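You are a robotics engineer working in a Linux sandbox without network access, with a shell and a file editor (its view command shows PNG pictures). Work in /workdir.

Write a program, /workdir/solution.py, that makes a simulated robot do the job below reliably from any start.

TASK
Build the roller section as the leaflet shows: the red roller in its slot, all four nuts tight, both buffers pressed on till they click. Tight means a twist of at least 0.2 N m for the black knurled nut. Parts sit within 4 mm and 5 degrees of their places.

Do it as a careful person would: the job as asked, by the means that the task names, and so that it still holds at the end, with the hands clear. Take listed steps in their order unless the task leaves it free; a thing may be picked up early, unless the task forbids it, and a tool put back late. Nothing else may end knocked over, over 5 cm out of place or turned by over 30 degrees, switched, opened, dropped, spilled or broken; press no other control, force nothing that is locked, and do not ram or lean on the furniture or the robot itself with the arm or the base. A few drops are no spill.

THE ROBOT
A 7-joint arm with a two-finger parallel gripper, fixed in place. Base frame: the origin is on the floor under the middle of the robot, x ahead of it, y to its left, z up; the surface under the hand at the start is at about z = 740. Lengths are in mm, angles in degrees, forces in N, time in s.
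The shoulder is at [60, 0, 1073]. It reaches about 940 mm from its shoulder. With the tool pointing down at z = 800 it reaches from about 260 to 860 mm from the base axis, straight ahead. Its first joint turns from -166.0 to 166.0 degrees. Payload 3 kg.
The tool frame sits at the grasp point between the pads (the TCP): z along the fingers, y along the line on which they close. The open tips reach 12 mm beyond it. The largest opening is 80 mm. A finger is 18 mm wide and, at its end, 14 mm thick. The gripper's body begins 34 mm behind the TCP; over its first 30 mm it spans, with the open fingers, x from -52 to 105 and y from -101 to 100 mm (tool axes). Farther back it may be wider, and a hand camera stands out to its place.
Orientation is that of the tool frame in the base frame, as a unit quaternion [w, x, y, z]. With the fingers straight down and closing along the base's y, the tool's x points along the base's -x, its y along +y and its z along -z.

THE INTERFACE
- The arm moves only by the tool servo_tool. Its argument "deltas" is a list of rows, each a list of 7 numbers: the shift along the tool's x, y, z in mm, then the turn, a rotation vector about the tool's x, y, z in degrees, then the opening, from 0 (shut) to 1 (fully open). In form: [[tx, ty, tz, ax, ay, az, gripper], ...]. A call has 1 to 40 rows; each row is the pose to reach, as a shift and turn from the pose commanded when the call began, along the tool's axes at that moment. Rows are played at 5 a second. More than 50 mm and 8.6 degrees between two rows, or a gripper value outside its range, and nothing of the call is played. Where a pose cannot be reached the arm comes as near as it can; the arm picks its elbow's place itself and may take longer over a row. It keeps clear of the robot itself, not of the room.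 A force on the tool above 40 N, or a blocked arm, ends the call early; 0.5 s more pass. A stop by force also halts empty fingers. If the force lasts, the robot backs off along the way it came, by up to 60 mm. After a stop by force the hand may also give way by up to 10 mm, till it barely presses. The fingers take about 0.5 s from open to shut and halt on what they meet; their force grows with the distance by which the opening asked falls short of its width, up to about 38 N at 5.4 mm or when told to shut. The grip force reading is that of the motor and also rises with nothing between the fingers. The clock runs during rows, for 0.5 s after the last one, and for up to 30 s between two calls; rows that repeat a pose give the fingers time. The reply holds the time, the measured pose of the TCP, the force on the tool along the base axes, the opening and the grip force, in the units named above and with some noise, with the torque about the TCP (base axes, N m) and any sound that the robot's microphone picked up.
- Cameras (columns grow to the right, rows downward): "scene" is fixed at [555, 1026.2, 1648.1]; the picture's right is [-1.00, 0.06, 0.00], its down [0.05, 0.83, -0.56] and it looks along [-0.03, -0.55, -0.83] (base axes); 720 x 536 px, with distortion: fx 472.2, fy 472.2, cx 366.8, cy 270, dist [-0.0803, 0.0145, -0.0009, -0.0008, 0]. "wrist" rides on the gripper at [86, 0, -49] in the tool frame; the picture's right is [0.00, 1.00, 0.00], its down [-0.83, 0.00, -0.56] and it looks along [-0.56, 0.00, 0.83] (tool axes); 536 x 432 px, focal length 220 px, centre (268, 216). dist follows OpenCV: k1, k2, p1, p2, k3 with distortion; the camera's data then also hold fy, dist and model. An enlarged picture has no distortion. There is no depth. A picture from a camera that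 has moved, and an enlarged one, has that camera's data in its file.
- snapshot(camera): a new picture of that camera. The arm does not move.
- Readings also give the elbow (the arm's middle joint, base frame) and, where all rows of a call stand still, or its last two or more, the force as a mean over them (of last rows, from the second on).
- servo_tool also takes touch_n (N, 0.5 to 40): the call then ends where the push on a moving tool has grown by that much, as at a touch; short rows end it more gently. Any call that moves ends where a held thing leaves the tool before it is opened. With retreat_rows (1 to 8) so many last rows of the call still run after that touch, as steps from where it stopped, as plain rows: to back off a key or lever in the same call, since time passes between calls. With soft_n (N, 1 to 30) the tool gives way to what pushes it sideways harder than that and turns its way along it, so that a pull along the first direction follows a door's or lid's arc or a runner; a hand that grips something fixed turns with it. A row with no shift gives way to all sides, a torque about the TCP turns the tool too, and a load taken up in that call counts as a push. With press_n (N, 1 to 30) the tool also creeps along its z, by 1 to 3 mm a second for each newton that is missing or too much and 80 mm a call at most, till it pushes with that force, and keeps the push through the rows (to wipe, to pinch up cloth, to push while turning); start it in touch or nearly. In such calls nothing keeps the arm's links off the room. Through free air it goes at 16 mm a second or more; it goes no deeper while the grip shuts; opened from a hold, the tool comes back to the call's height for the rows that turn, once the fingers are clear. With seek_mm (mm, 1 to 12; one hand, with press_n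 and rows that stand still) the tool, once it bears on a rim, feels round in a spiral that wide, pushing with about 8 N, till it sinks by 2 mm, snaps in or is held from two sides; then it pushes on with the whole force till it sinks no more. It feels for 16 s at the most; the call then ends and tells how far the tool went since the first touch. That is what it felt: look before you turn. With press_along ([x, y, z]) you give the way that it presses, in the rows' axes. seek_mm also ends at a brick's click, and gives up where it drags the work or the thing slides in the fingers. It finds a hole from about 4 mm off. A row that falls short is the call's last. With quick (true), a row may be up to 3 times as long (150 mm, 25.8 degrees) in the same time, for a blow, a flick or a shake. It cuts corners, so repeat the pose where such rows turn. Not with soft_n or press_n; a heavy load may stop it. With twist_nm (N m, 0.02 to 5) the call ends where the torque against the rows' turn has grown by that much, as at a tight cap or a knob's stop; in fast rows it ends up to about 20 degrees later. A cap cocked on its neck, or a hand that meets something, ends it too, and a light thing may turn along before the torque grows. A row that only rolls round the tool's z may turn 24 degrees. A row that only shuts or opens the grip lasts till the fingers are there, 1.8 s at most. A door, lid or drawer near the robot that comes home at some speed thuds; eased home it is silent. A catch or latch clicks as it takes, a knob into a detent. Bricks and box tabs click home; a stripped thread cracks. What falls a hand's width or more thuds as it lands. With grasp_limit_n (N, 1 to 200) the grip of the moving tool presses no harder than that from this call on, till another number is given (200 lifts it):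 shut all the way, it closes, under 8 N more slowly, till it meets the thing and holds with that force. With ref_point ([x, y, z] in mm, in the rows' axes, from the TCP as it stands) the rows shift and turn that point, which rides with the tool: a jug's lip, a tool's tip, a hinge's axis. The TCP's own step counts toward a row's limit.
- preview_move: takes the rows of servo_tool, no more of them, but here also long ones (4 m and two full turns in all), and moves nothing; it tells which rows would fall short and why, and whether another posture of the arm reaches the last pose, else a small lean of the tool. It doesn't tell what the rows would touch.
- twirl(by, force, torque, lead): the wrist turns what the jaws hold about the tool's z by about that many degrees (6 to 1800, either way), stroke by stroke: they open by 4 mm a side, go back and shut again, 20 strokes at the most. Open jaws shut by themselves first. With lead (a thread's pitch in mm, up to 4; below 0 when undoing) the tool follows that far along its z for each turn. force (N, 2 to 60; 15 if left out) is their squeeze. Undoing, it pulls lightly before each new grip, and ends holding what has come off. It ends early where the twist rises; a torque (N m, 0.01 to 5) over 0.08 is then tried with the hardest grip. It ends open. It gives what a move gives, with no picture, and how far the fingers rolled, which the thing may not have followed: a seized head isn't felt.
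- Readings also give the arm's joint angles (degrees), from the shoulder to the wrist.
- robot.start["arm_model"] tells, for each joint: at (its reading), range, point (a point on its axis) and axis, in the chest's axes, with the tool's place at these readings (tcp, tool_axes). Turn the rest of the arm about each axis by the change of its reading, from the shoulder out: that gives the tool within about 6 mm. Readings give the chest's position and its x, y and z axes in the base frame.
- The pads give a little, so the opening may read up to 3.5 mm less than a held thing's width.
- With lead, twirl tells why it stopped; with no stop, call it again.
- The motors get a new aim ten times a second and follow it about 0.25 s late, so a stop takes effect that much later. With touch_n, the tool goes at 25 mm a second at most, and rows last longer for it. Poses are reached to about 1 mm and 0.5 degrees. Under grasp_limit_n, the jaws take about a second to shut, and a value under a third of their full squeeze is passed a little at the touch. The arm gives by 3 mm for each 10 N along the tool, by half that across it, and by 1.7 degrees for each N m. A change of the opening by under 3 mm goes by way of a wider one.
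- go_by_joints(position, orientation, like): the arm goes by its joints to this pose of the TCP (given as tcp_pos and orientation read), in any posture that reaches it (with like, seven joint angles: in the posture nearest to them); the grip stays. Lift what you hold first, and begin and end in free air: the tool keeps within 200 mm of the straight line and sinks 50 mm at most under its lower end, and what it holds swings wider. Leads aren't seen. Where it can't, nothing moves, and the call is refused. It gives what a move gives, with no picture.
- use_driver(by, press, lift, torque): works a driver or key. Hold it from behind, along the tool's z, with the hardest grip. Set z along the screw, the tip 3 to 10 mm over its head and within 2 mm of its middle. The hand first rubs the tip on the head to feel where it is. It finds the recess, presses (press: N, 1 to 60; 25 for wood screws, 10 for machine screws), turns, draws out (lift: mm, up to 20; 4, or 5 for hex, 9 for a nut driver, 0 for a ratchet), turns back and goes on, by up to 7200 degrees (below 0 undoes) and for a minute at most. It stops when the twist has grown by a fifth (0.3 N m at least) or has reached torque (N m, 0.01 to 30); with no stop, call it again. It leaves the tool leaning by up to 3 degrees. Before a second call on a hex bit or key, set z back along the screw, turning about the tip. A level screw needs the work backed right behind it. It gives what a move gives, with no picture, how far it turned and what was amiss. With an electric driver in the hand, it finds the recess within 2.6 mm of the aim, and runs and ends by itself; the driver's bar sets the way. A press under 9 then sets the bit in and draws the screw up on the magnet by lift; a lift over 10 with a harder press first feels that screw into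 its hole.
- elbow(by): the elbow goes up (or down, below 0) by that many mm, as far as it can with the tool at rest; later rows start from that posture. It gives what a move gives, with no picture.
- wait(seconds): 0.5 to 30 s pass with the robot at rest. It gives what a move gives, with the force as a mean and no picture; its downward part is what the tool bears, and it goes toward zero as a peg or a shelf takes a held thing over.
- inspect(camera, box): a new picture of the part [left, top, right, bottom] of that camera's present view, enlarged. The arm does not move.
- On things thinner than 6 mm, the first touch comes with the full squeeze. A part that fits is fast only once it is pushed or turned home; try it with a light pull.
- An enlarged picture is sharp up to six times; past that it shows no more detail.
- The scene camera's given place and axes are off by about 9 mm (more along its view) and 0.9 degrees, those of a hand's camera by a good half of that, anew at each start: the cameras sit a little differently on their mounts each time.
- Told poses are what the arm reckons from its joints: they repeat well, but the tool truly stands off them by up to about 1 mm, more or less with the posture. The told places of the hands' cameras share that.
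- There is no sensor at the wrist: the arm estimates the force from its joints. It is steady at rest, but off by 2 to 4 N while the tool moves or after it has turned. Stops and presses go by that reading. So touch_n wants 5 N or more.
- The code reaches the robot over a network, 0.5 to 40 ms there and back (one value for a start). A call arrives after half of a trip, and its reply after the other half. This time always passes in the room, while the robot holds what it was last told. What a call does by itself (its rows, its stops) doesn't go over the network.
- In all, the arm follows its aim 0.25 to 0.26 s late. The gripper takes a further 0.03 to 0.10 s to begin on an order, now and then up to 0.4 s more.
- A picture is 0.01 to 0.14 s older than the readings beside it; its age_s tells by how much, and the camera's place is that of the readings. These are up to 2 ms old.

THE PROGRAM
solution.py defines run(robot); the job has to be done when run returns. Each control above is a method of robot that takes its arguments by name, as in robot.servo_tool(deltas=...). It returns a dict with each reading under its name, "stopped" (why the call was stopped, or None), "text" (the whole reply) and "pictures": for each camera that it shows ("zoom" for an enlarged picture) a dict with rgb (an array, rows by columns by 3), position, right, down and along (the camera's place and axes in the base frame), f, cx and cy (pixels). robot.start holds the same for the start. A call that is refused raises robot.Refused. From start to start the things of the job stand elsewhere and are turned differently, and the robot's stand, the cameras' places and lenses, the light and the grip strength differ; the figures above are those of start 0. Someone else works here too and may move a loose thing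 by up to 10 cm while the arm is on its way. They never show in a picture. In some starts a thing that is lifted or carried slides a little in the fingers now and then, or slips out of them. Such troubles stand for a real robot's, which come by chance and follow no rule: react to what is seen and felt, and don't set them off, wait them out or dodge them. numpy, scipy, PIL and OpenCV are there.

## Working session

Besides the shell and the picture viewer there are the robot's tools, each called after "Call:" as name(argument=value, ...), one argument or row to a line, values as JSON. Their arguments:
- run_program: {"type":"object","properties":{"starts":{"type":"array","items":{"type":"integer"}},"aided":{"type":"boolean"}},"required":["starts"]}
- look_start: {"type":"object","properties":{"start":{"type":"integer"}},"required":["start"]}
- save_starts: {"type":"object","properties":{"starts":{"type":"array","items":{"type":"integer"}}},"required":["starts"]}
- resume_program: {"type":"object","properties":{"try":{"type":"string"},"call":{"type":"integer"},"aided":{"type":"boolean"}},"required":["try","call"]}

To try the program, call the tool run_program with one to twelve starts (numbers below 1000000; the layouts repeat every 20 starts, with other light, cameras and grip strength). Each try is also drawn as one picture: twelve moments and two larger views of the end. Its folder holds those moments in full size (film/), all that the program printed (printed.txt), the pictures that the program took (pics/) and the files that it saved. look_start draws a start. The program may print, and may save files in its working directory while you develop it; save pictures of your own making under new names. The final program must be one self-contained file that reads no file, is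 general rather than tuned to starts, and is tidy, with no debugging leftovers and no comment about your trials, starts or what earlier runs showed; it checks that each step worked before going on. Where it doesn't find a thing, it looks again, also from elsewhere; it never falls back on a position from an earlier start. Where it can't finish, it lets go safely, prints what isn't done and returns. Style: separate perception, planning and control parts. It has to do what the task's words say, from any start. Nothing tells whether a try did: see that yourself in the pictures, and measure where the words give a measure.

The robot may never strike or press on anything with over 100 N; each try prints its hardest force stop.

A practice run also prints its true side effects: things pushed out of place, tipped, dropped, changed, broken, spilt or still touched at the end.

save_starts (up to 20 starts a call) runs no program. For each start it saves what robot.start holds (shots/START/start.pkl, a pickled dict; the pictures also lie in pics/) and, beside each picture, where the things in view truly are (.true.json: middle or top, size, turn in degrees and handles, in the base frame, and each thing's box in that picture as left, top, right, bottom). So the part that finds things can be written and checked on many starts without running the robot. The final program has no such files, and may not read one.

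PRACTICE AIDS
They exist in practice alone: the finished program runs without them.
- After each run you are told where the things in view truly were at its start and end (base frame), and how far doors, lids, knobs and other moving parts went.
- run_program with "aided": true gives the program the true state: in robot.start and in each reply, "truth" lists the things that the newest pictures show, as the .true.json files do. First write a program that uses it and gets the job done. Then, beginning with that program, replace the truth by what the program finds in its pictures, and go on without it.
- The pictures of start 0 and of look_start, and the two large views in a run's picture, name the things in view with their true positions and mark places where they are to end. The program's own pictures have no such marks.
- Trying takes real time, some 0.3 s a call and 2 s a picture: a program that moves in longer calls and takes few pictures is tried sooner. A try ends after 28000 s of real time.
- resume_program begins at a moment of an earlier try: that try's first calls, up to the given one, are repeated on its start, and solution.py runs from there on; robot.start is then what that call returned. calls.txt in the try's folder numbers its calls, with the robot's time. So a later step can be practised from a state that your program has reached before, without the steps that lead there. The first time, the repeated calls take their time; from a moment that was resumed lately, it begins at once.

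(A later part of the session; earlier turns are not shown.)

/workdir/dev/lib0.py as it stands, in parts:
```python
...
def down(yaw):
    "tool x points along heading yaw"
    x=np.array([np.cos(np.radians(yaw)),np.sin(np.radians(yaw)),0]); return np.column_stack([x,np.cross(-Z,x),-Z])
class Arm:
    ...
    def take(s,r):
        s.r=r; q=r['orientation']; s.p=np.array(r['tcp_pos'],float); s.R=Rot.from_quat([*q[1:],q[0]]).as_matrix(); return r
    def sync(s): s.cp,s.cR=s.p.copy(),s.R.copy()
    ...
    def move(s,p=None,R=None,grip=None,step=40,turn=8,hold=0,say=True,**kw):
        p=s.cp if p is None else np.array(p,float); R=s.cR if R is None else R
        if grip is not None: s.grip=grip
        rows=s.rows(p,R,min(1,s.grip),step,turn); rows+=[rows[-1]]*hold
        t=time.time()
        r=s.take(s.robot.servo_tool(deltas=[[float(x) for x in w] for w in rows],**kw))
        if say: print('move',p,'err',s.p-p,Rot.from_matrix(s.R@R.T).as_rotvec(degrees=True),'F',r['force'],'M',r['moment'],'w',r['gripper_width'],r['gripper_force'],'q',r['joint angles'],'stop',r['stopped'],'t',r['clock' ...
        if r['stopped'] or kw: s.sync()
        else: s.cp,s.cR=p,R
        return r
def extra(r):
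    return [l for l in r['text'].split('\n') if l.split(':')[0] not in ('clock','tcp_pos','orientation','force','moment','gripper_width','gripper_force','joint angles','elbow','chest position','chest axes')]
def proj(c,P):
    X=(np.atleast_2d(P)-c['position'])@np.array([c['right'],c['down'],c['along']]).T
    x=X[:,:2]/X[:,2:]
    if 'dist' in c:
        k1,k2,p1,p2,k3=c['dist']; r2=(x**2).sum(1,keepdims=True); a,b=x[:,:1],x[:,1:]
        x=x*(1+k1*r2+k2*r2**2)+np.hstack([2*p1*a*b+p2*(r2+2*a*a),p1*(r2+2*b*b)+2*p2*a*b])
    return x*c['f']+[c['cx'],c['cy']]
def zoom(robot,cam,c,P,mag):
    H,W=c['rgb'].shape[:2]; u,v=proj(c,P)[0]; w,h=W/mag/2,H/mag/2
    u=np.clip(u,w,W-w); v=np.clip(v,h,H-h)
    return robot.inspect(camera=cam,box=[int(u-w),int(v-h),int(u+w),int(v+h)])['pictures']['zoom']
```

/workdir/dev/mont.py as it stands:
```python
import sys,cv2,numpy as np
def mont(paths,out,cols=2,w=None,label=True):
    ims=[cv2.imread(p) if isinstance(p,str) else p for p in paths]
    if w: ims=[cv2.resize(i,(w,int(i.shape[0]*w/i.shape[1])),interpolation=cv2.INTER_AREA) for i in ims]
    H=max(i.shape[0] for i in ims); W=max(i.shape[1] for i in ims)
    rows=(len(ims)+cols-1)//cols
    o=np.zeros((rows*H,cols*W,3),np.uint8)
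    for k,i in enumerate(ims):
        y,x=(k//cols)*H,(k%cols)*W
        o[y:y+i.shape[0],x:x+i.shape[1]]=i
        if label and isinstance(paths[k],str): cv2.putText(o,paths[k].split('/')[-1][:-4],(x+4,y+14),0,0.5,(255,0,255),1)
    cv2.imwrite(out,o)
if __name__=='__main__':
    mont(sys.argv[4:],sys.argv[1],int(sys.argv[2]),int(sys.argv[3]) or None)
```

View /workdir/pics/a.png

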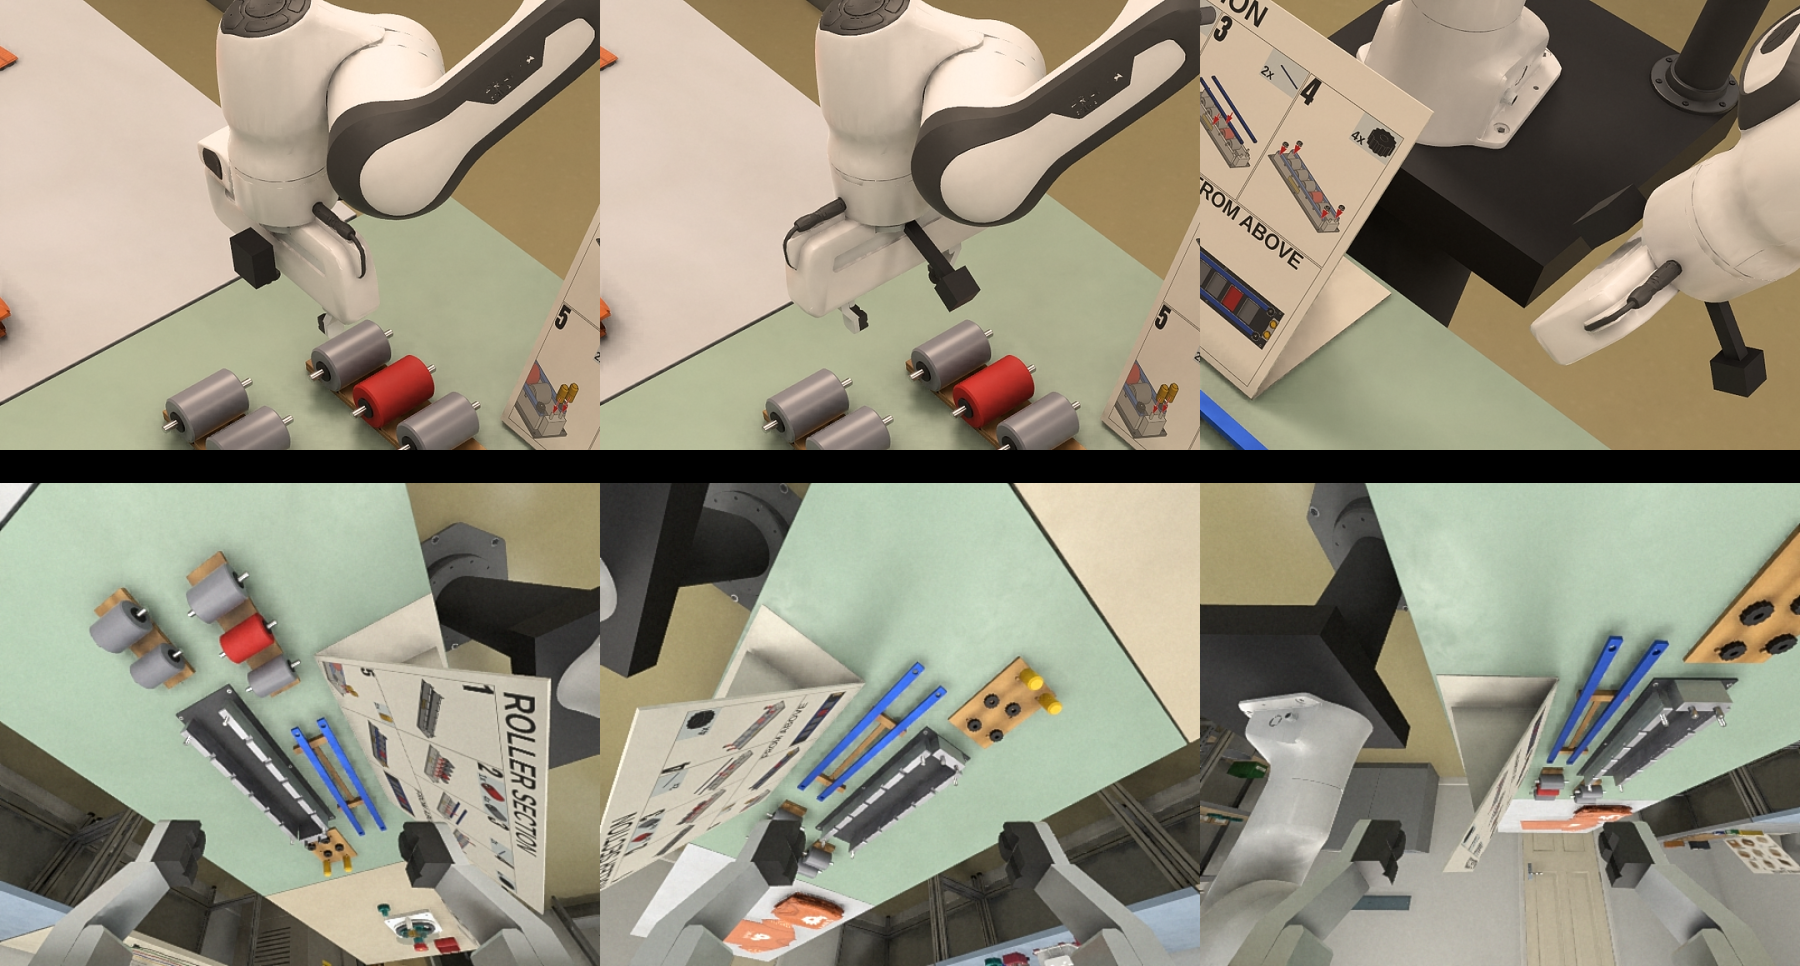

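View /workdir/pics/b.png

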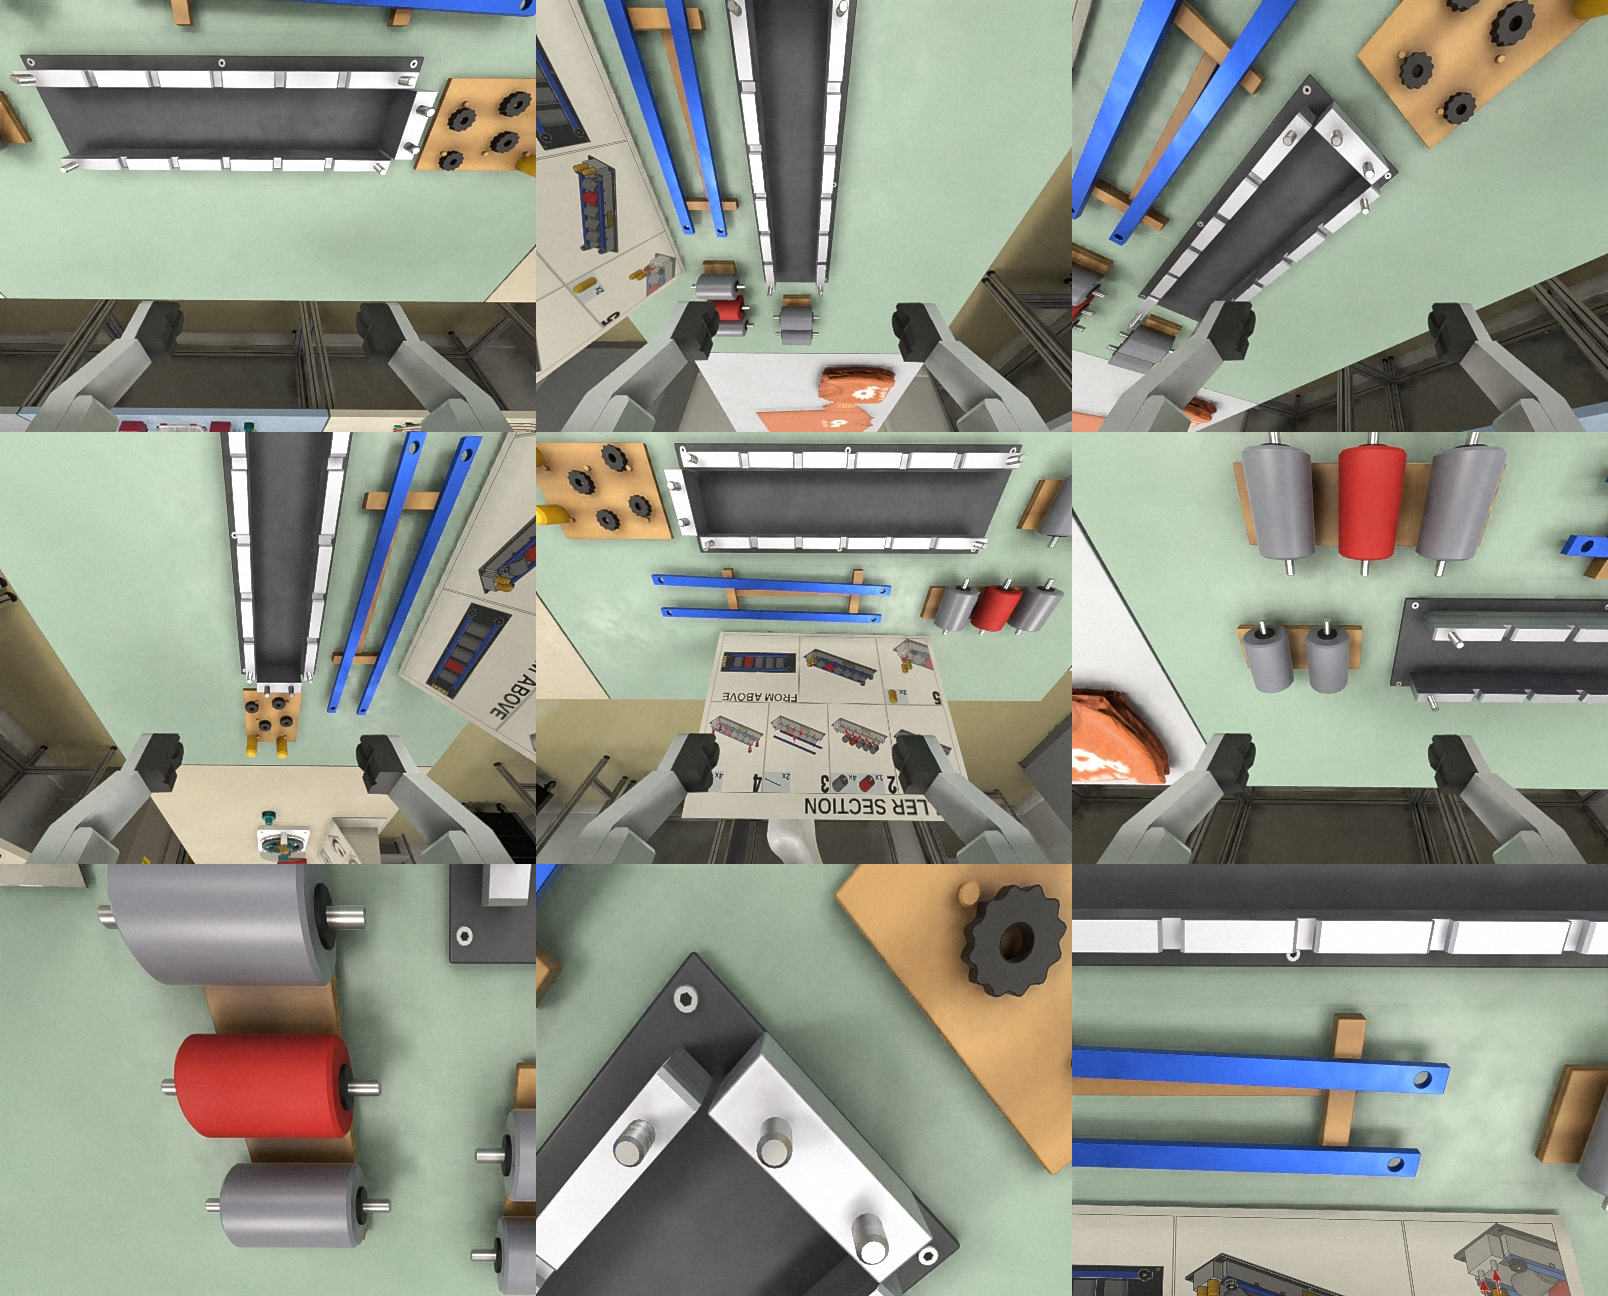

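```bash
cd /workdir; cat > dev/m1.py <<'E'
import sys; sys.path.insert(0,'dev')
from lib0 import *
from mont import mont
L=pickle.load(open('runs/005_start1/log.pkl','rb'))
D={l[0]:l[3] for l in L}; T={l[0]:(l[1],l[2]) for l in L}
def ray(c,uv):
    uv=np.atleast_2d(uv); d=np.column_stack([(uv-[c['cx'],c['cy']])/c['f'],np.ones(len(uv))])@np.array([c['right'],c['down'],c['along']]); return d/np.linalg.norm(d,axis=1,keepdims=True)
def tri(obs):
    A=np.zeros((3,3)); b=np.zeros(3)
    for k,uv in obs:
        c=D[k]; d=ray(c,uv)[0]; M=np.eye(3)-np.outer(d,d); A+=M; b+=M@c['position']
    P=np.linalg.solve(A,b); return P,[float(np.linalg.norm(proj(D[k],P)[0]-uv).round(1)) for k,uv in obs]
if __name__=='__main__':
    ks=[k for k in D if '_z' in k and k[0]=='f']
    ims=[]
    for k in ks:
        im=D[k]['rgb'][...,::-1].copy(); cv2.putText(im,k,(4,14),0,.5,(255,0,255),1); ims.append(im)
    mont(ims[:12],'pics/a.png',4)
    for k in D:
        if '_' not in k and k[0]!='h': print(k,D[k]['position']-(T[k][0]+T[k][1]@[86,0,-49]))
E
python3 dev/m1.py
```

```text
f180 [0.1 1.5 0.3]
f90 [0.31 1.81 0.54]
f135 [0.23 1.64 0.74]
f270 [0.31 1.43 0.58]
f360 [0.3  1.8  0.63]
r180 [0.3  1.77 0.6 ]
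r90 [0.48 1.74 0.56]
leaf1 [0.16 1.77 0.42]
leaf2 [0.36 1.68 0.37]
leaf3 [0.43 1.24 0.58]
```

View /workdir/pics/a.png

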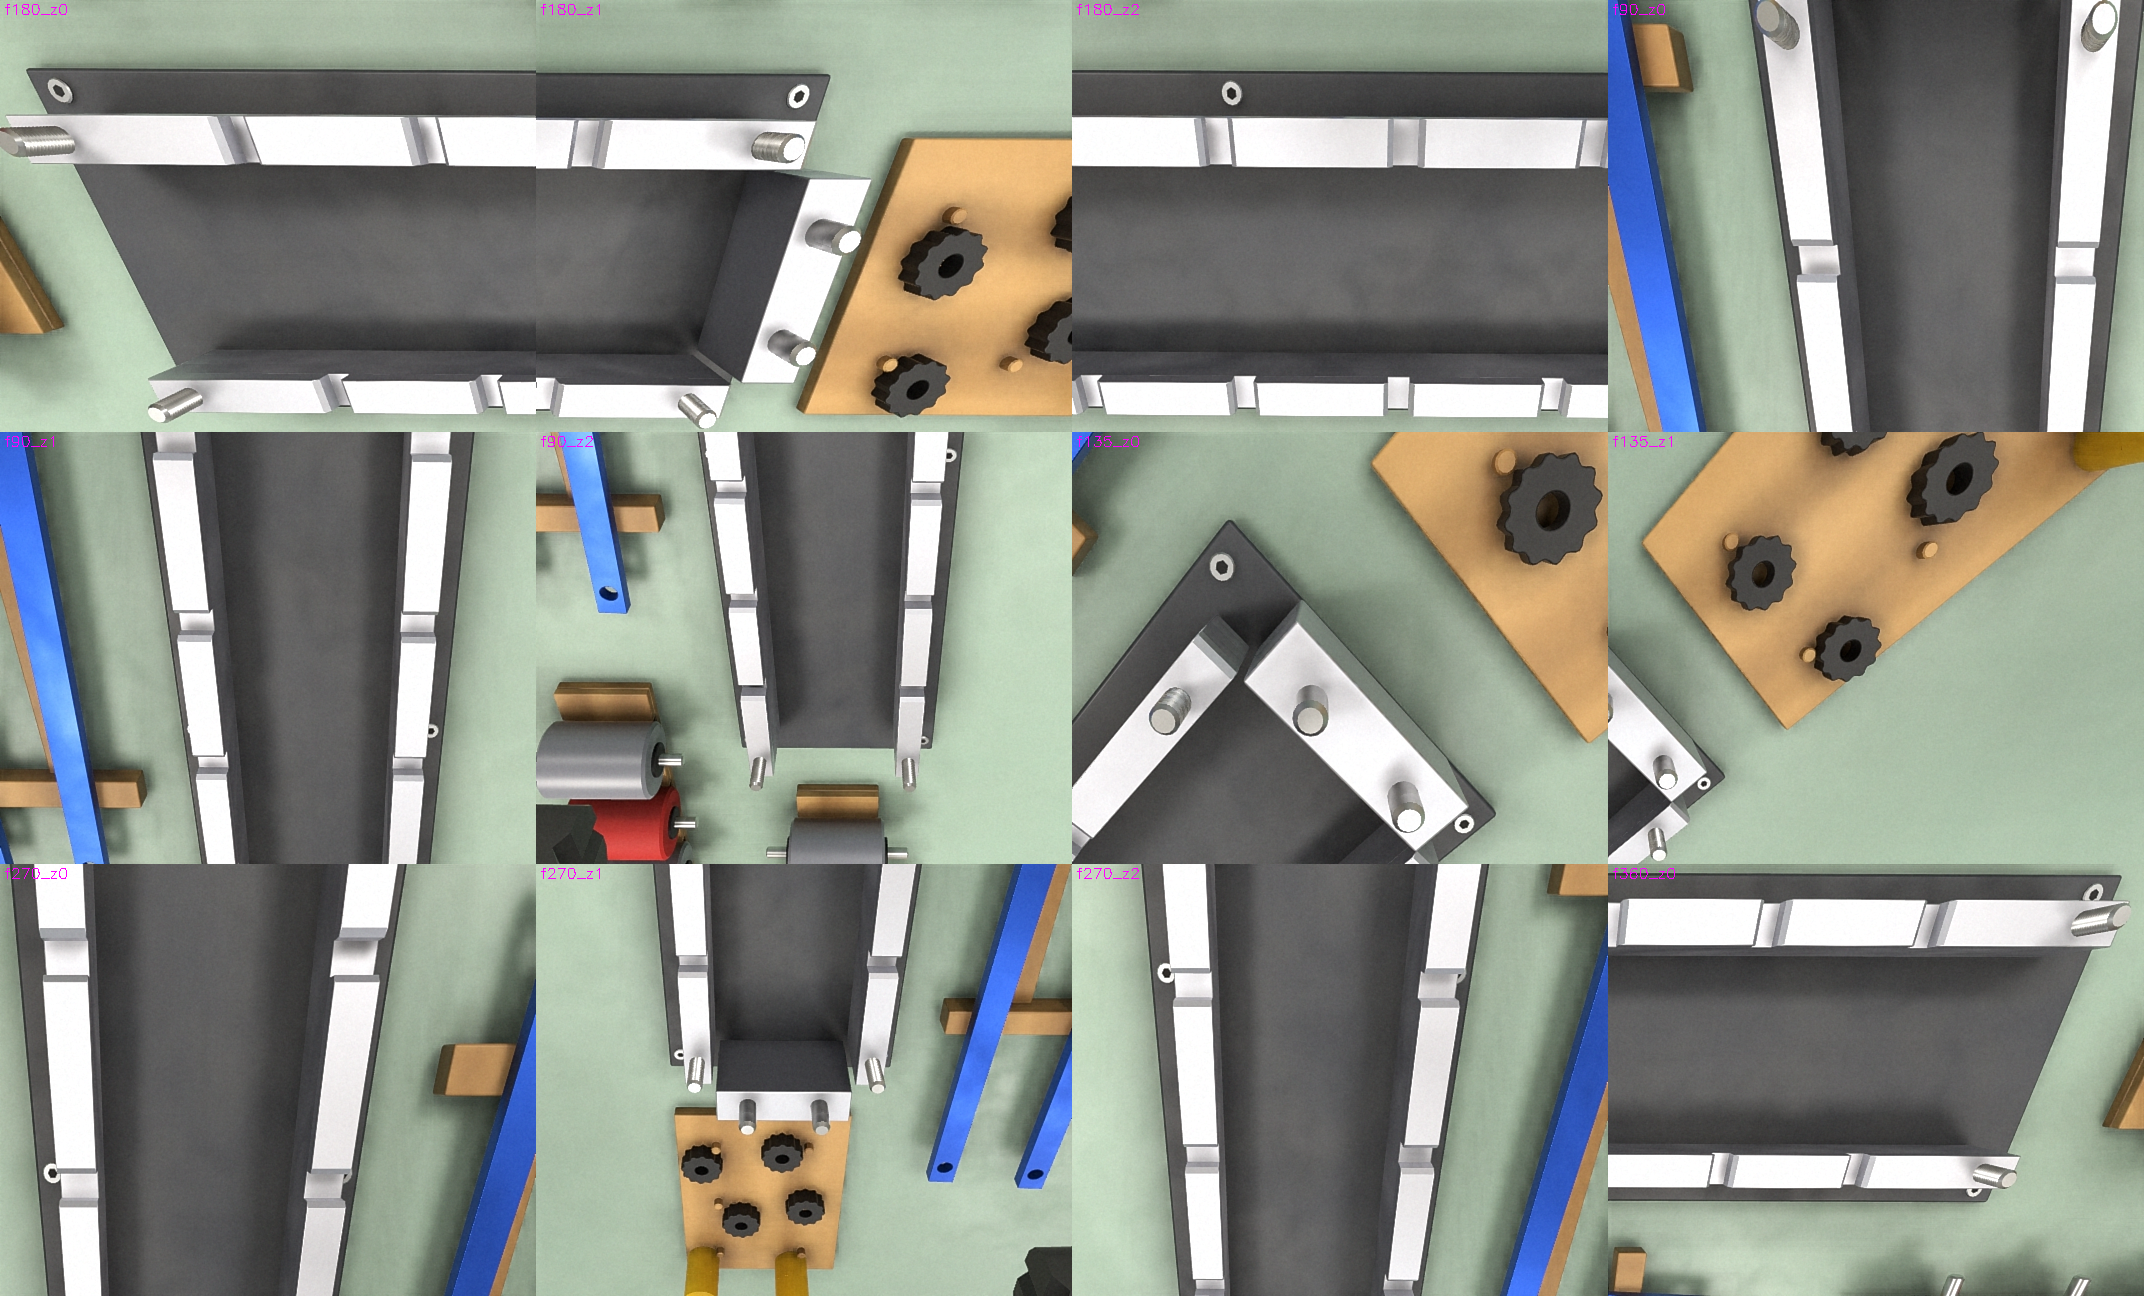

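```bash
cd /workdir; cat > dev/m2.py <<'E'
from m1 import *
from scipy.optimize import least_squares
ks=[k for k in D if '_z' in k and k[0]=='f']
def loc(x,y): 
    i=int(y//432)*4+int(x//536); return ks[i],np.array([x%536,y%432])
pts=dict(
scNR=[(799,96),(1221.5,567)],scFR=[(1464,824),(680,1054),(1703.5,783.5)],scNL=[(60,91),(1974,1191)],scFL=[(2094,893),(924,740)],
scFM=[(52,1173),(432,731),(1166,972)],
stNR=[(793,148),(1164,720),(1771,17),(879,1088)],stFR=[(707,419),(2104,18),(694,1087),(1659,854)],stNL=[(10,141),(755,786),(2008,1180)],stFL=[(158,412),(910,786),(2120,914)],
pN=[(850,240),(1310,719),(823,1130)],pF=[(805,355),(1409,819),(747,1129),(1667,780)],
plNR=[(829,75),(1229,520)],plFR=[(1495,813),(1725,776)],
blkNR=[(870,179),(1301,601)],blkNL=[(809,179),(1244,681),(851,1092)],blkFL=[(742,381),(717,1092),(1417,851)])
obs={k:[loc(*p) for p in v] for k,v in pts.items()}
obs['scNM']=[loc(1231.5,93.5),('f360_z2',np.array([221,91.]))]
def corr(c,x):
    B=np.array([c['right'],c['down'],c['along']]).T
    B2=B@Rot.from_rotvec(x[3:6],degrees=True).as_matrix()
    return dict(c,position=c['position']-[.3,1.65,.55]+B@x[:3],right=B2[:,0],down=B2[:,1],along=B2[:,2],f=c['f']*(1+x[6]*FREE))
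names=list(obs); P0=np.array([tri(obs[n])[0] for n in names])
for FREE in (1,0):
    def res(x):
        P=x[7:].reshape(-1,3); return np.concatenate([proj(corr(D[k],x),P[i])[0]-uv for i,n in enumerate(names) for k,uv in obs[n]])
    s=least_squares(res,np.r_[np.zeros(7),P0.ravel()],loss='soft_l1')
    if __name__=='__main__':
        print(s.x[:6],s.x[6],np.std(s.fun))
        for n,P in zip(names,s.x[7:].reshape(-1,3)): print(n,P)
X=s.x[:7]
C={k:corr(c,X) for k,c in D.items() if k[0]!='h'}
pickle.dump(C,open('dev/C.pkl','wb'))
E
python3 dev/m2.py
```

```text
[ -1.06  11.02 -22.33   0.25  -0.11  -0.32] -9.517638359692401e-06 0.9446639567073435
scNR [645.76 128.84 775.43]
scFR [763.76 128.65 774.46]
scNL [ 645.79 -294.65  778.45]
scFL [ 764.56 -300.94  770.82]
scFM [763.74 -84.49 774.89]
stNR [659.92 100.82 832.92]
stFR [749.6  101.04 832.61]
stNL [ 659.32 -270.23  831.8 ]
stFL [ 750.13 -272.93  828.72]
pN [685.52 127.8  835.36]
pF [723.66 127.74 834.81]
plNR [639.34 139.22 772.29]
plFR [705.48 152.15 903.01]
blkNR [667.4  142.69 809.91]
blkNL [669.37 118.61 816.7 ]
blkFL [740.12 118.82 817.17]
scNM [645.92 -83.63 780.08]
[ -1.06  11.11 -22.46   0.25  -0.11  -0.32] -0.0073261907067104035 0.9446891949813606
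scNR [645.76 128.84 775.58]
scFR [763.76 128.65 774.61]
scNL [ 645.79 -294.65  778.6 ]
scFL [ 764.56 -300.94  770.97]
scFM [763.74 -84.49 775.04]
stNR [659.92 100.82 833.06]
stFR [749.6  101.04 832.76]
stNL [ 659.32 -270.23  831.95]
stFL [ 750.13 -272.93  828.87]
pN [685.52 127.8  835.51]
pF [723.66 127.74 834.95]
plNR [639.34 139.22 772.44]
plFR [681.04 157.03 953.04]
blkNR [667.4  142.69 810.05]
blkNL [669.37 118.61 816.85]
blkFL [740.12 118.82 817.32]
scNM [645.92 -83.62 780.23]
```

```bash
cd /workdir; python3 - <<'E'
s=open('dev/m2.py').read()
s=s.replace("plFR=[(1495,813),(1725,776)],","nutA=[(951,265),(1553,511),(1763,573),(782,1155)],nutB=[(916,390),(1850,651),(701,1170)],")
s=s.replace("P=x[7:].reshape(-1,3); return np.concatenate([","P=x[7:].reshape(-1,3); return np.concatenate([[100*(P[names.index('nutA')][2]-759)]]+[")
s=s.replace("for FREE in (1,0)","for FREE in (0,)")
open('dev/m2.py','w').write(s)
E
python3 dev/m2.py; cat > dev/m3.py <<'E'
from m1 import *
C=pickle.load(open('dev/C.pkl','rb'))
def ortho(c,o,e1,e2,n1,n2,res,grid=10):
    a,b=np.meshgrid(np.arange(n1)*res,np.arange(n2)*res)
    P=np.array(o,float)+a[...,None]*e1+b[...,None]*e2
    uv=proj(c,P.reshape(-1,3)).reshape(n2,n1,2).astype('f4')
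    im=cv2.remap(c['rgb'],uv[...,0],uv[...,1],cv2.INTER_CUBIC)[...,::-1].copy()
    for k in np.arange(0,max(n1,n2)*res,grid):
        i=int(round(k/res)); 
        im[:8,i:i+1]=(0,0,255); im[i:i+1,:8]=(0,0,255)
        if k%(2*grid)==0:
            cv2.putText(im,'%d'%(np.dot(o,e1)+k),(i-8,20),0,.35,(0,0,255),1); cv2.putText(im,'%d'%(np.dot(o,e2)+k),(10,i+4),0,.35,(0,0,255),1)
    return im
X,Y=np.array([1.,0,0]),np.array([0,1.,0])
if __name__=='__main__':
    ims=[ortho(C[k],[630,y0,788],Y,X,900,600,.25) for k,y0 in [('f180_z2',-190),('f180_z1',-60),('f180_z0',-320),('f135_z0',-60)]]
    mont(ims,'pics/a.png',2)
E
python3 dev/m3.py
```

```text
[-0.93 -4.06 -0.41  0.21 -0.13 -0.34] -25.23266357509823 0.9903984118306095
scNR [645.79 128.87 748.68]
scFR [763.77 128.72 747.97]
scNL [ 645.85 -294.16  752.5 ]
scFL [ 764.39 -300.28  744.99]
scFM [763.79 -84.47 748.38]
stNR [659.95 100.89 806.25]
stFR [749.67 101.1  806.  ]
stNL [ 659.34 -270.03  805.48]
stFL [ 750.04 -272.56  802.57]
pN [685.55 127.88 808.69]
pF [723.7  127.83 808.17]
plNR [639.37 139.26 745.52]
nutA [702.16 205.58 759.  ]
nutB [754.46 216.69 758.81]
blkNR [667.43 142.75 783.15]
blkNL [669.4  118.67 790.04]
blkFL [740.17 118.89 790.57]
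scNM [645.99 -83.51 754.16]
```

View /workdir/pics/a.png

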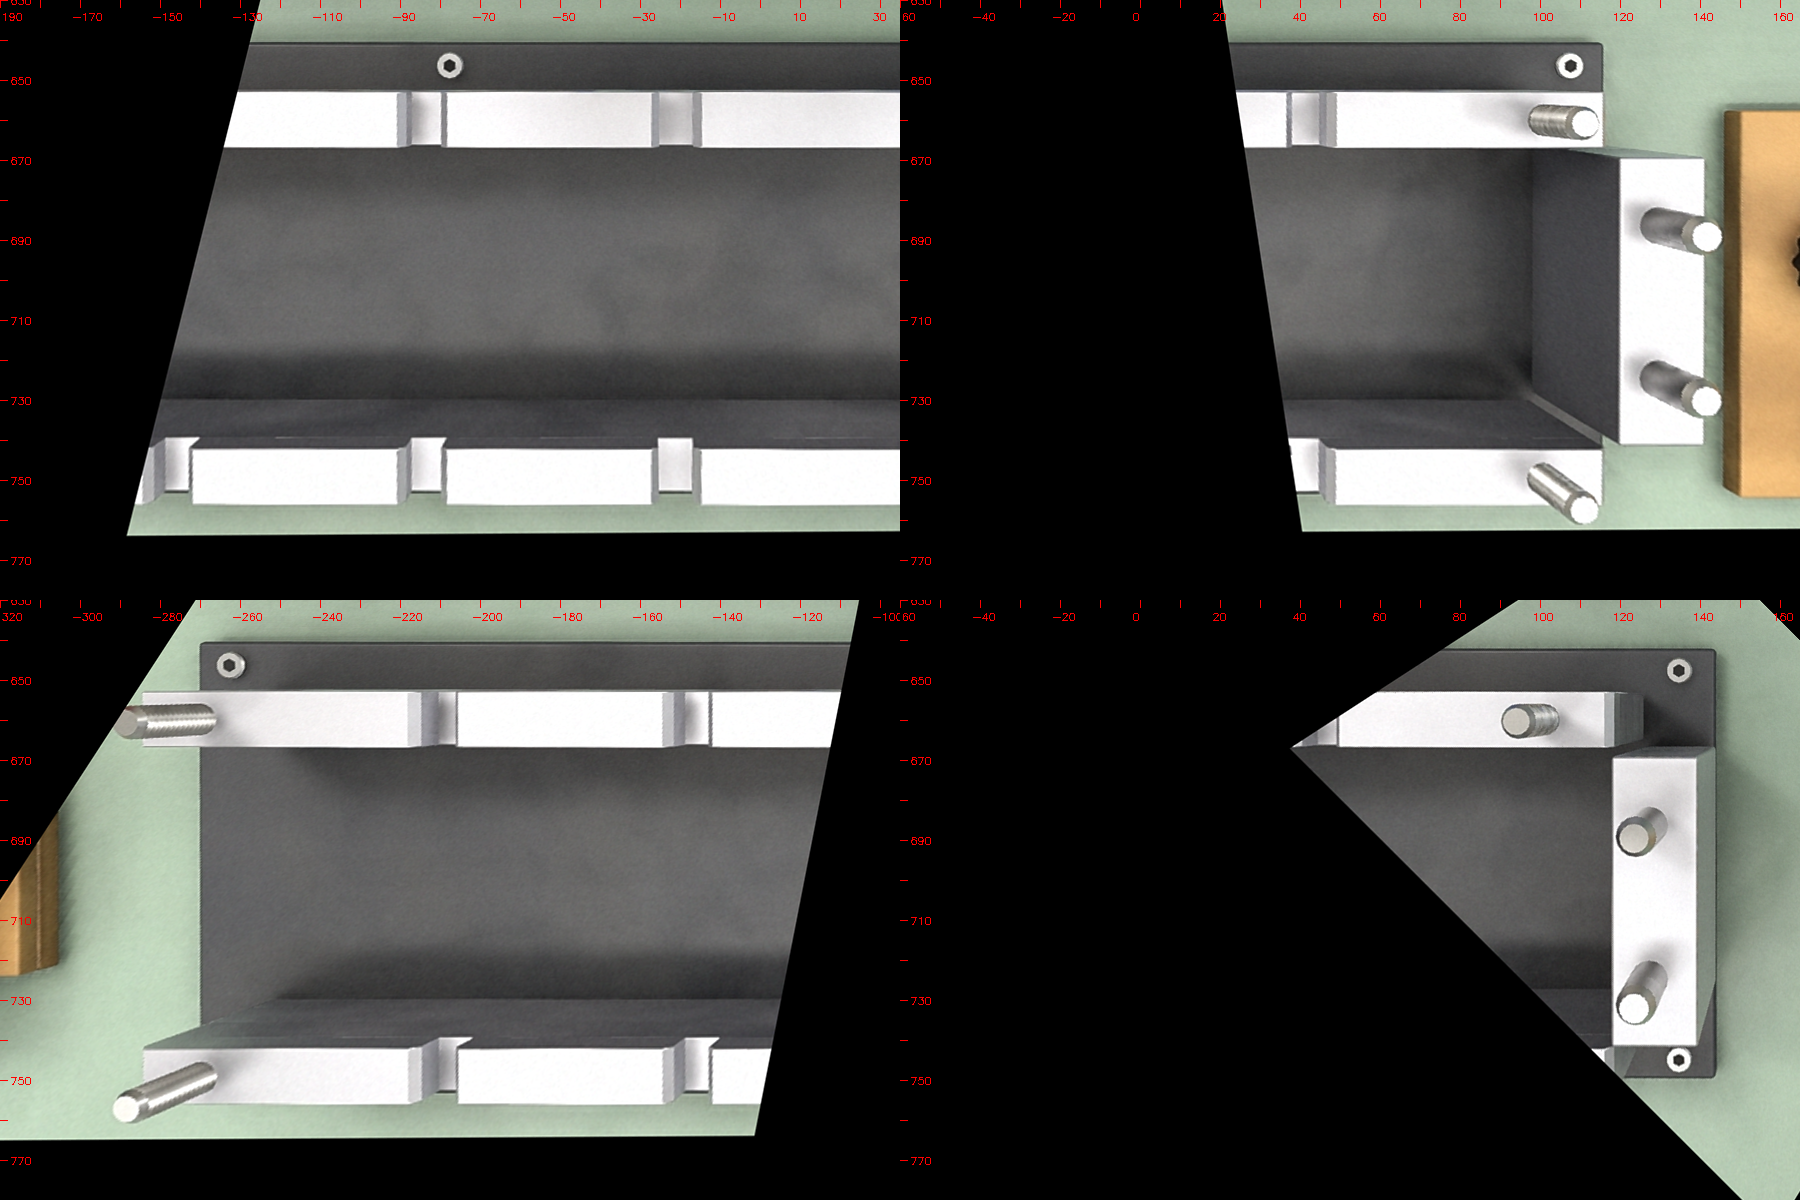

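```bash
cd /workdir; cat > dev/m4.py <<'E'
from m3 import *
ims=[ortho(C['r180_z0'],[490,-470,770],Y,X,900,600,.25),ortho(C['r90_z0'],[490,-470,770],Y,X,900,600,.25),
 ortho(C['f360'],[440,-300,754],Y,X,900,600,.7,50),ortho(C['f360_z2'],[500,-240,762],Y,X,900,600,.2)]
mont(ims,'pics/a.png',2)
D.update(C)
s=536/600
def L(k,x,y): return (k,np.array([(x%600)*s,(y-483)*s]))
print('top-L',tri([L('leaf1',549,679),('f360',np.array([0,0]))][:1]+[L('leaf3',1458,872)]))
print('top-R',tri([L('leaf2',638,708),('f360',np.array([686-536,793-432])),]))
for n,k,uv in [('footL','leaf1',L('',317,657)[1]),('footR','leaf2',L('',864,683)[1]),('backL','leaf1',L('',433,594)[1]),('backR','leaf2',L('',765,605)[1]),('footR','leaf3',L('',1557,677)[1]),('backR','leaf3',L('',1437,675)[1]),('footR','f360',[720-536,632-432]),('footL','f360',[928-536,636-432])]:
    c=C[k]; d=ray(c,uv)[0]; print(n,c['position']+d*(742-c['position'][2])/d[2])
for n,k,uv in [('topL','leaf1',L('',549,679)[1]),('topR','leaf2',L('',638,708)[1]),('topR','f360',[683-536,815-432])]:
    c=C[k]; d=ray(c,uv)[0]; print(n,c['position']+d*(1005-c['position'][2])/d[2])
for n,uv in [('tray',(1372-1072,464-432)),('tray',(1590-1072,741-432))]:
    c=C['f135_z0']; d=ray(c,uv)[0]; print(n,c['position']+d*(748-c['position'][2])/d[2])
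for n,uv in [('tray',(681-536,1268-864)),('tray',(833-536,1268-864))]:
    c=C['f270_z1']; d=ray(c,uv)[0]; print(n,c['position']+d*(748-c['position'][2])/d[2])
E
python3 dev/m4.py
```

```text
top-L (array([ 310.11, -260.74,  995.92]), [26.3, 5.6])
top-R (array([343.85, 139.51, 987.99]), [22.9, 10.3])
footL [ 479.98 -274.52  742.  ]
footR [489.34 135.55 742.  ]
backL [ 289.84 -274.    742.  ]
backR [302.63 143.41 742.  ]
footR [487.03 139.44 742.  ]
backR [299.92 142.05 742.  ]
footR [489.1  140.96 742.  ]
footL [ 481.69 -280.04  742.  ]
topL [ 333.34 -278.61 1005.  ]
topR [ 340.71  142.43 1005.  ]
topR [ 351.36  136.33 1005.  ]
tray [659.45 178.02 748.  ]
tray [770.17 178.81 748.  ]
tray [775.65 340.89 748.  ]
tray [659.39 339.58 748.  ]
```

View /workdir/pics/a.png

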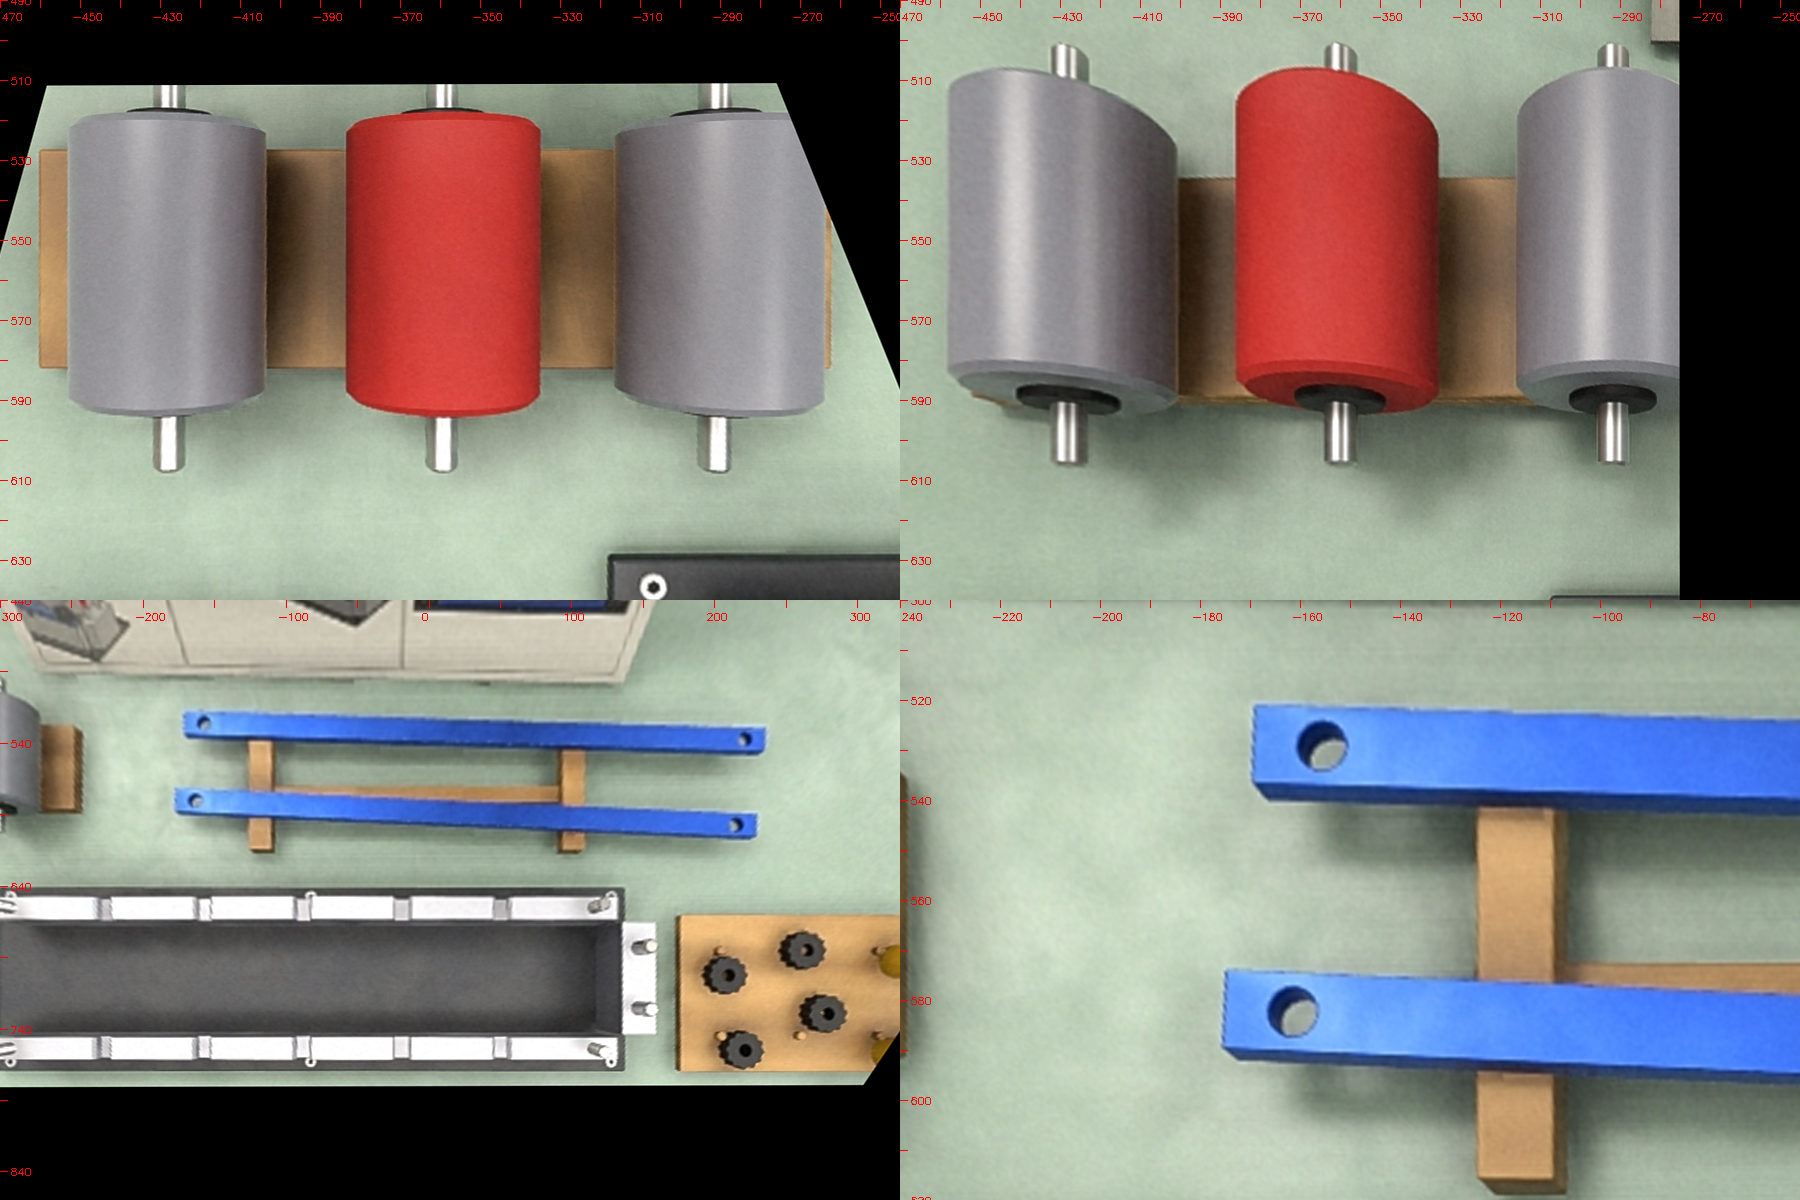

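```bash
cd /workdir; python3 - <<'E'
s=open('dev/lib0.py').read()
s=s.replace("""        if say: print('move',p,'err',s.p-p,Rot.from_matrix(s.R@R.T).as_rotvec(degrees=True),'F',r['force'],'M',r['moment'],'w',r['gripper_width'],r['gripper_force'],'q',r['joint angles'],'stop',r['stopped'],'t',r['clock'],'real %.1f'%(time.time()-t),list(r.get('pictures',{})), extra(r))""",
"""        if say: print('move',p,'err',s.p-p,'F',r['force'],'w',r['gripper_width'],r['gripper_force'],'q3 %.0f'%r['joint angles'][2],'t',r['clock'],extra(r))""")
s=s.replace("'chest position','chest axes')]","'chest position','chest axes') and not l.startswith('joints allow')]")
s+='''
def call(a,name,**kw):
    r=a.take(getattr(a.robot,name)(**kw)); a.sync()
    print(name,kw,'p',a.p,'F',r['force'],'M',r['moment'],'w',r['gripper_width'],r['gripper_force'],'q',r['joint angles'],'t',r['clock'],extra(r)); return r
def truth(robot,cam='scene'):
    for t in robot.snapshot(camera=cam).get('truth',[]): print('   ',t['name'],t['centre'],t['yaw'],t['tilt'],t['foot_top_z'])
'''
open('dev/lib0.py','w').write(s)
E
cat > dev/e1.py <<'E'
def run(robot):
    a=Arm(robot); sc=robot.start['pictures']['scene']
    a.move([640,-100,1090]); a.move([680,-300,950],down(270))
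    call(a,'elbow',by=100)
    for (x,y),u in [((705,-396),124),((555,-360),62),((705,-464),0),((555,-428),-62),((555,-292),-124)]:
        a.move([x,y,860],down(270),1,hold=1)
        a.move([x,y,788.5],step=20,hold=1)
        if u==124: robot.snapshot(camera='wrist'); zoom(robot,'scene',sc,a.p,5)
        a.move(grip=0,hold=2)
        a.move([x,y,860],step=20,hold=3)
        if u==124: robot.snapshot(camera='wrist')
        a.move([705,-85+u,860]); a.move([705,-85+u,815],hold=2)
        if u==124: robot.snapshot(camera='wrist')
        a.move([705,-85+u,794],step=2,touch_n=6)
        if u==124: robot.snapshot(camera='wrist'); zoom(robot,'scene',sc,a.p,5)
        a.move(grip=1,hold=1)
        a.move([705,-85+u,860],step=20)
    a.move([705,-85,950],down(270)); robot.snapshot(camera='wrist')
    truth(robot)
E
cat dev/lib0.py dev/e1.py > solution.py
```

```text
(no output)
```

Call:
run_program(
  starts=[1],
  aided=true,
)

```text
start 1: the program ran to its end; ended at 83 s after 57 calls; force stops 0; side effects: none; picture: runs/006_start1/film.png
truly, at the start (base frame, mm): grey drum roller middle [555.0, -428.0, 770.0], turned 90.0 degrees; grey drum roller middle [555.0, -292.0, 770.0], turned 90.0 degrees; grey drum roller middle [705.0, -464.0, 770.0], turned 90.0 degrees; red brake roller middle [555.0, -360.0, 770.0], turned 90.0 degrees; grey drum roller middle [705.0, -396.0, 770.0], turned 90.0 degrees; blue keeper bar middle [591.0, 23.0, 758.0], turned 87.0 degrees; blue keeper bar middle [535.0, 29.0, 758.0], turned 88.0 degrees; black knurled nut middle [754.0, 217.0, 753.0], turned 85.0 degrees; black knurled nut middle [729.0, 274.0, 753.0], turned 95.0 degrees; yellow end buffer middle [758.0, 325.0, 768.0], turned 81.0 degrees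; black knurled nut middle [702.0, 206.0, 753.0], turned 91.0 degrees; black knurled nut middle [685.0, 260.0, 753.0], turned 90.0 degrees; yellow end buffer middle [692.0, 330.0, 768.0], turned 83.0 degrees; leaflet middle [392.0, -70.0, 873.0], turned 89.0 degrees
truly, at the end (base frame, mm): grey drum roller middle [705.0, -149.0, 782.0], turned 90.0 degrees; grey drum roller middle [705.0, -213.0, 782.0], turned 90.0 degrees; grey drum roller middle [706.0, -85.0, 782.0], turned 90.0 degrees; red brake roller middle [705.0, -21.0, 782.0], turned 90.0 degrees; grey drum roller middle [706.0, 43.0, 782.0], turned 90.0 degrees; blue keeper bar middle [591.0, 23.0, 758.0], turned 87.0 degrees; blue keeper bar middle [535.0, 29.0, 758.0], turned 88.0 degrees; black knurled nut middle [754.0, 217.0, 753.0], turned 85.0 degrees; black knurled nut middle [729.0, 274.0, 753.0], turned 95.0 degrees; yellow end buffer middle [758.0, 325.0, 768.0], turned 81.0 degrees; black knurled nut middle [702.0, 206.0, 753.0], turned 91.0 degrees; black knurled nut middle [685.0, 260.0, 753.0], turned 90.0 degrees; yellow end buffer middle [692.0, 330.0, 768.0], turned 83.0 degrees; leaflet middle [392.0, -70.0, 873.0], turned 89.0 degrees
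ed in row 7: the force on the tool changed by as much as was asked; the commanded pose now lies on the row's line, as far along as the tool got"]
move [ 704.8 -147.5  806.6] err [-0.5  1.1  0.2] F [0.1, -0.9, -1.1] w 79.9 0.0 q3 -1 t 67.1 ['mean force: [-0.07, -1.07, -1.21]']
move [ 705. -147.  860.] err [-0.9  1.2 -0.7] F [0.2, -0.6, -0.8] w 79.9 0.1 q3 -0 t 68.2 []
move [ 555. -292.  860.] err [-1.   0.4 -0.9] F [0.7, -0.7, 0.1] w 79.9 0.1 q3 -3 t 70.1 []
move [ 555.  -292.   788.5] err [ 0.   1.  -0.7] F [-1.9, -0.9, 0.2] w 79.9 0.0 q3 -2 t 71.7 []
move [ 555.  -292.   788.5] err [-0.1  1.1 -0.6] F [-1.2, -0.9, 0.2] w 72.8 25.9 q3 -2 t 73.0 ['mean force: [-1.25, -0.8, 0.42]']
move [ 555. -292.  860.] err [-0.1  0.7 -0.8] F [0.2, 0.0, -2.7] w 72.8 26.5 q3 -2 t 74.9 ['mean force: [-0.05, -0.36, -2.81]']
move [ 705. -209.  860.] err [-0.8  0.5  0. ] F [-1.3, -0.1, -1.7] w 72.8 26.2 q3 -1 t 76.5 []
move [ 705. -209.  815.] err [-0.6  0.7 -0.7] F [-0.9, 0.4, -1.2] w 72.8 26.0 q3 -0 t 77.8 ['mean force: [-0.85, 0.26, -1.4]']
move [ 705. -209.  794.] err [-0.6  0.2 12.7] F [0.1, -2.3, -0.4] w 72.8 25.9 q3 -0 t 79.7 ["stopped in row 7: the force on the tool changed by as much as was asked; the commanded pose now lies on the row's line, as far along as the tool got"]
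move [ 704.4 -208.8  806.7] err [ 0.   0.5 -0.2] F [0.0, -0.6, -0.7] w 79.9 0.1 q3 -0 t 80.8 ['mean force: [0.15, -0.95, -0.42]']
move [ 705. -209.  860.] err [-0.1  0.6 -0.9] F [-0.2, -1.0, -2.5] w 79.9 0.0 q3 -0 t 82.0 []
move [705. -85. 950.] err [ 0.3  0.2 -0.7] F [0.6, -0.8, -0.5] w 79.9 0.0 q3 2 t 83.3 []
    grey drum roller [705.0, -149.0, 782.0] 90.0 2 [757.0, 807.0]
    grey drum roller [705.0, -213.0, 782.0] 90.0 9 [754.0, 809.0]
    grey drum roller [706.0, -85.0, 782.0] 90.0 0 [758.0, 806.0]
    red brake roller [705.0, -21.0, 782.0] 90.0 9 [754.0, 809.0]
    grey drum roller [706.0, 43.0, 782.0] 90.0 9 [754.0, 809.0]
    blue keeper bar [591.0, 23.0, 758.0] 87.0 0 [754.0, 762.0]
    blue keeper bar [535.0, 29.0, 758.0] 88.0 0 [754.0, 762.0]
    black knurled nut [754.0, 217.0, 753.0] 85.0 0 [748.0, 759.0]
    black knurled nut [729.0, 274.0, 753.0] 95.0 0 [748.0, 759.0]
    yellow end buffer [758.0, 325.0, 768.0] 81.0 0 [748.0, 788.0]
    black knurled nut [702.0, 206.0, 753.0] 91.0 0 [748.0, 759.0]
    black knurled nut [685.0, 260.0, 753.0] 90.0 0 [748.0, 759.0]
    yellow end buffer [692.0, 330.0, 768.0] 83.0 0 [748.0, 788.0]
    leaflet [392.0, -70.0, 873.0] 89.0 0 [740.0, 1005.0]
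```

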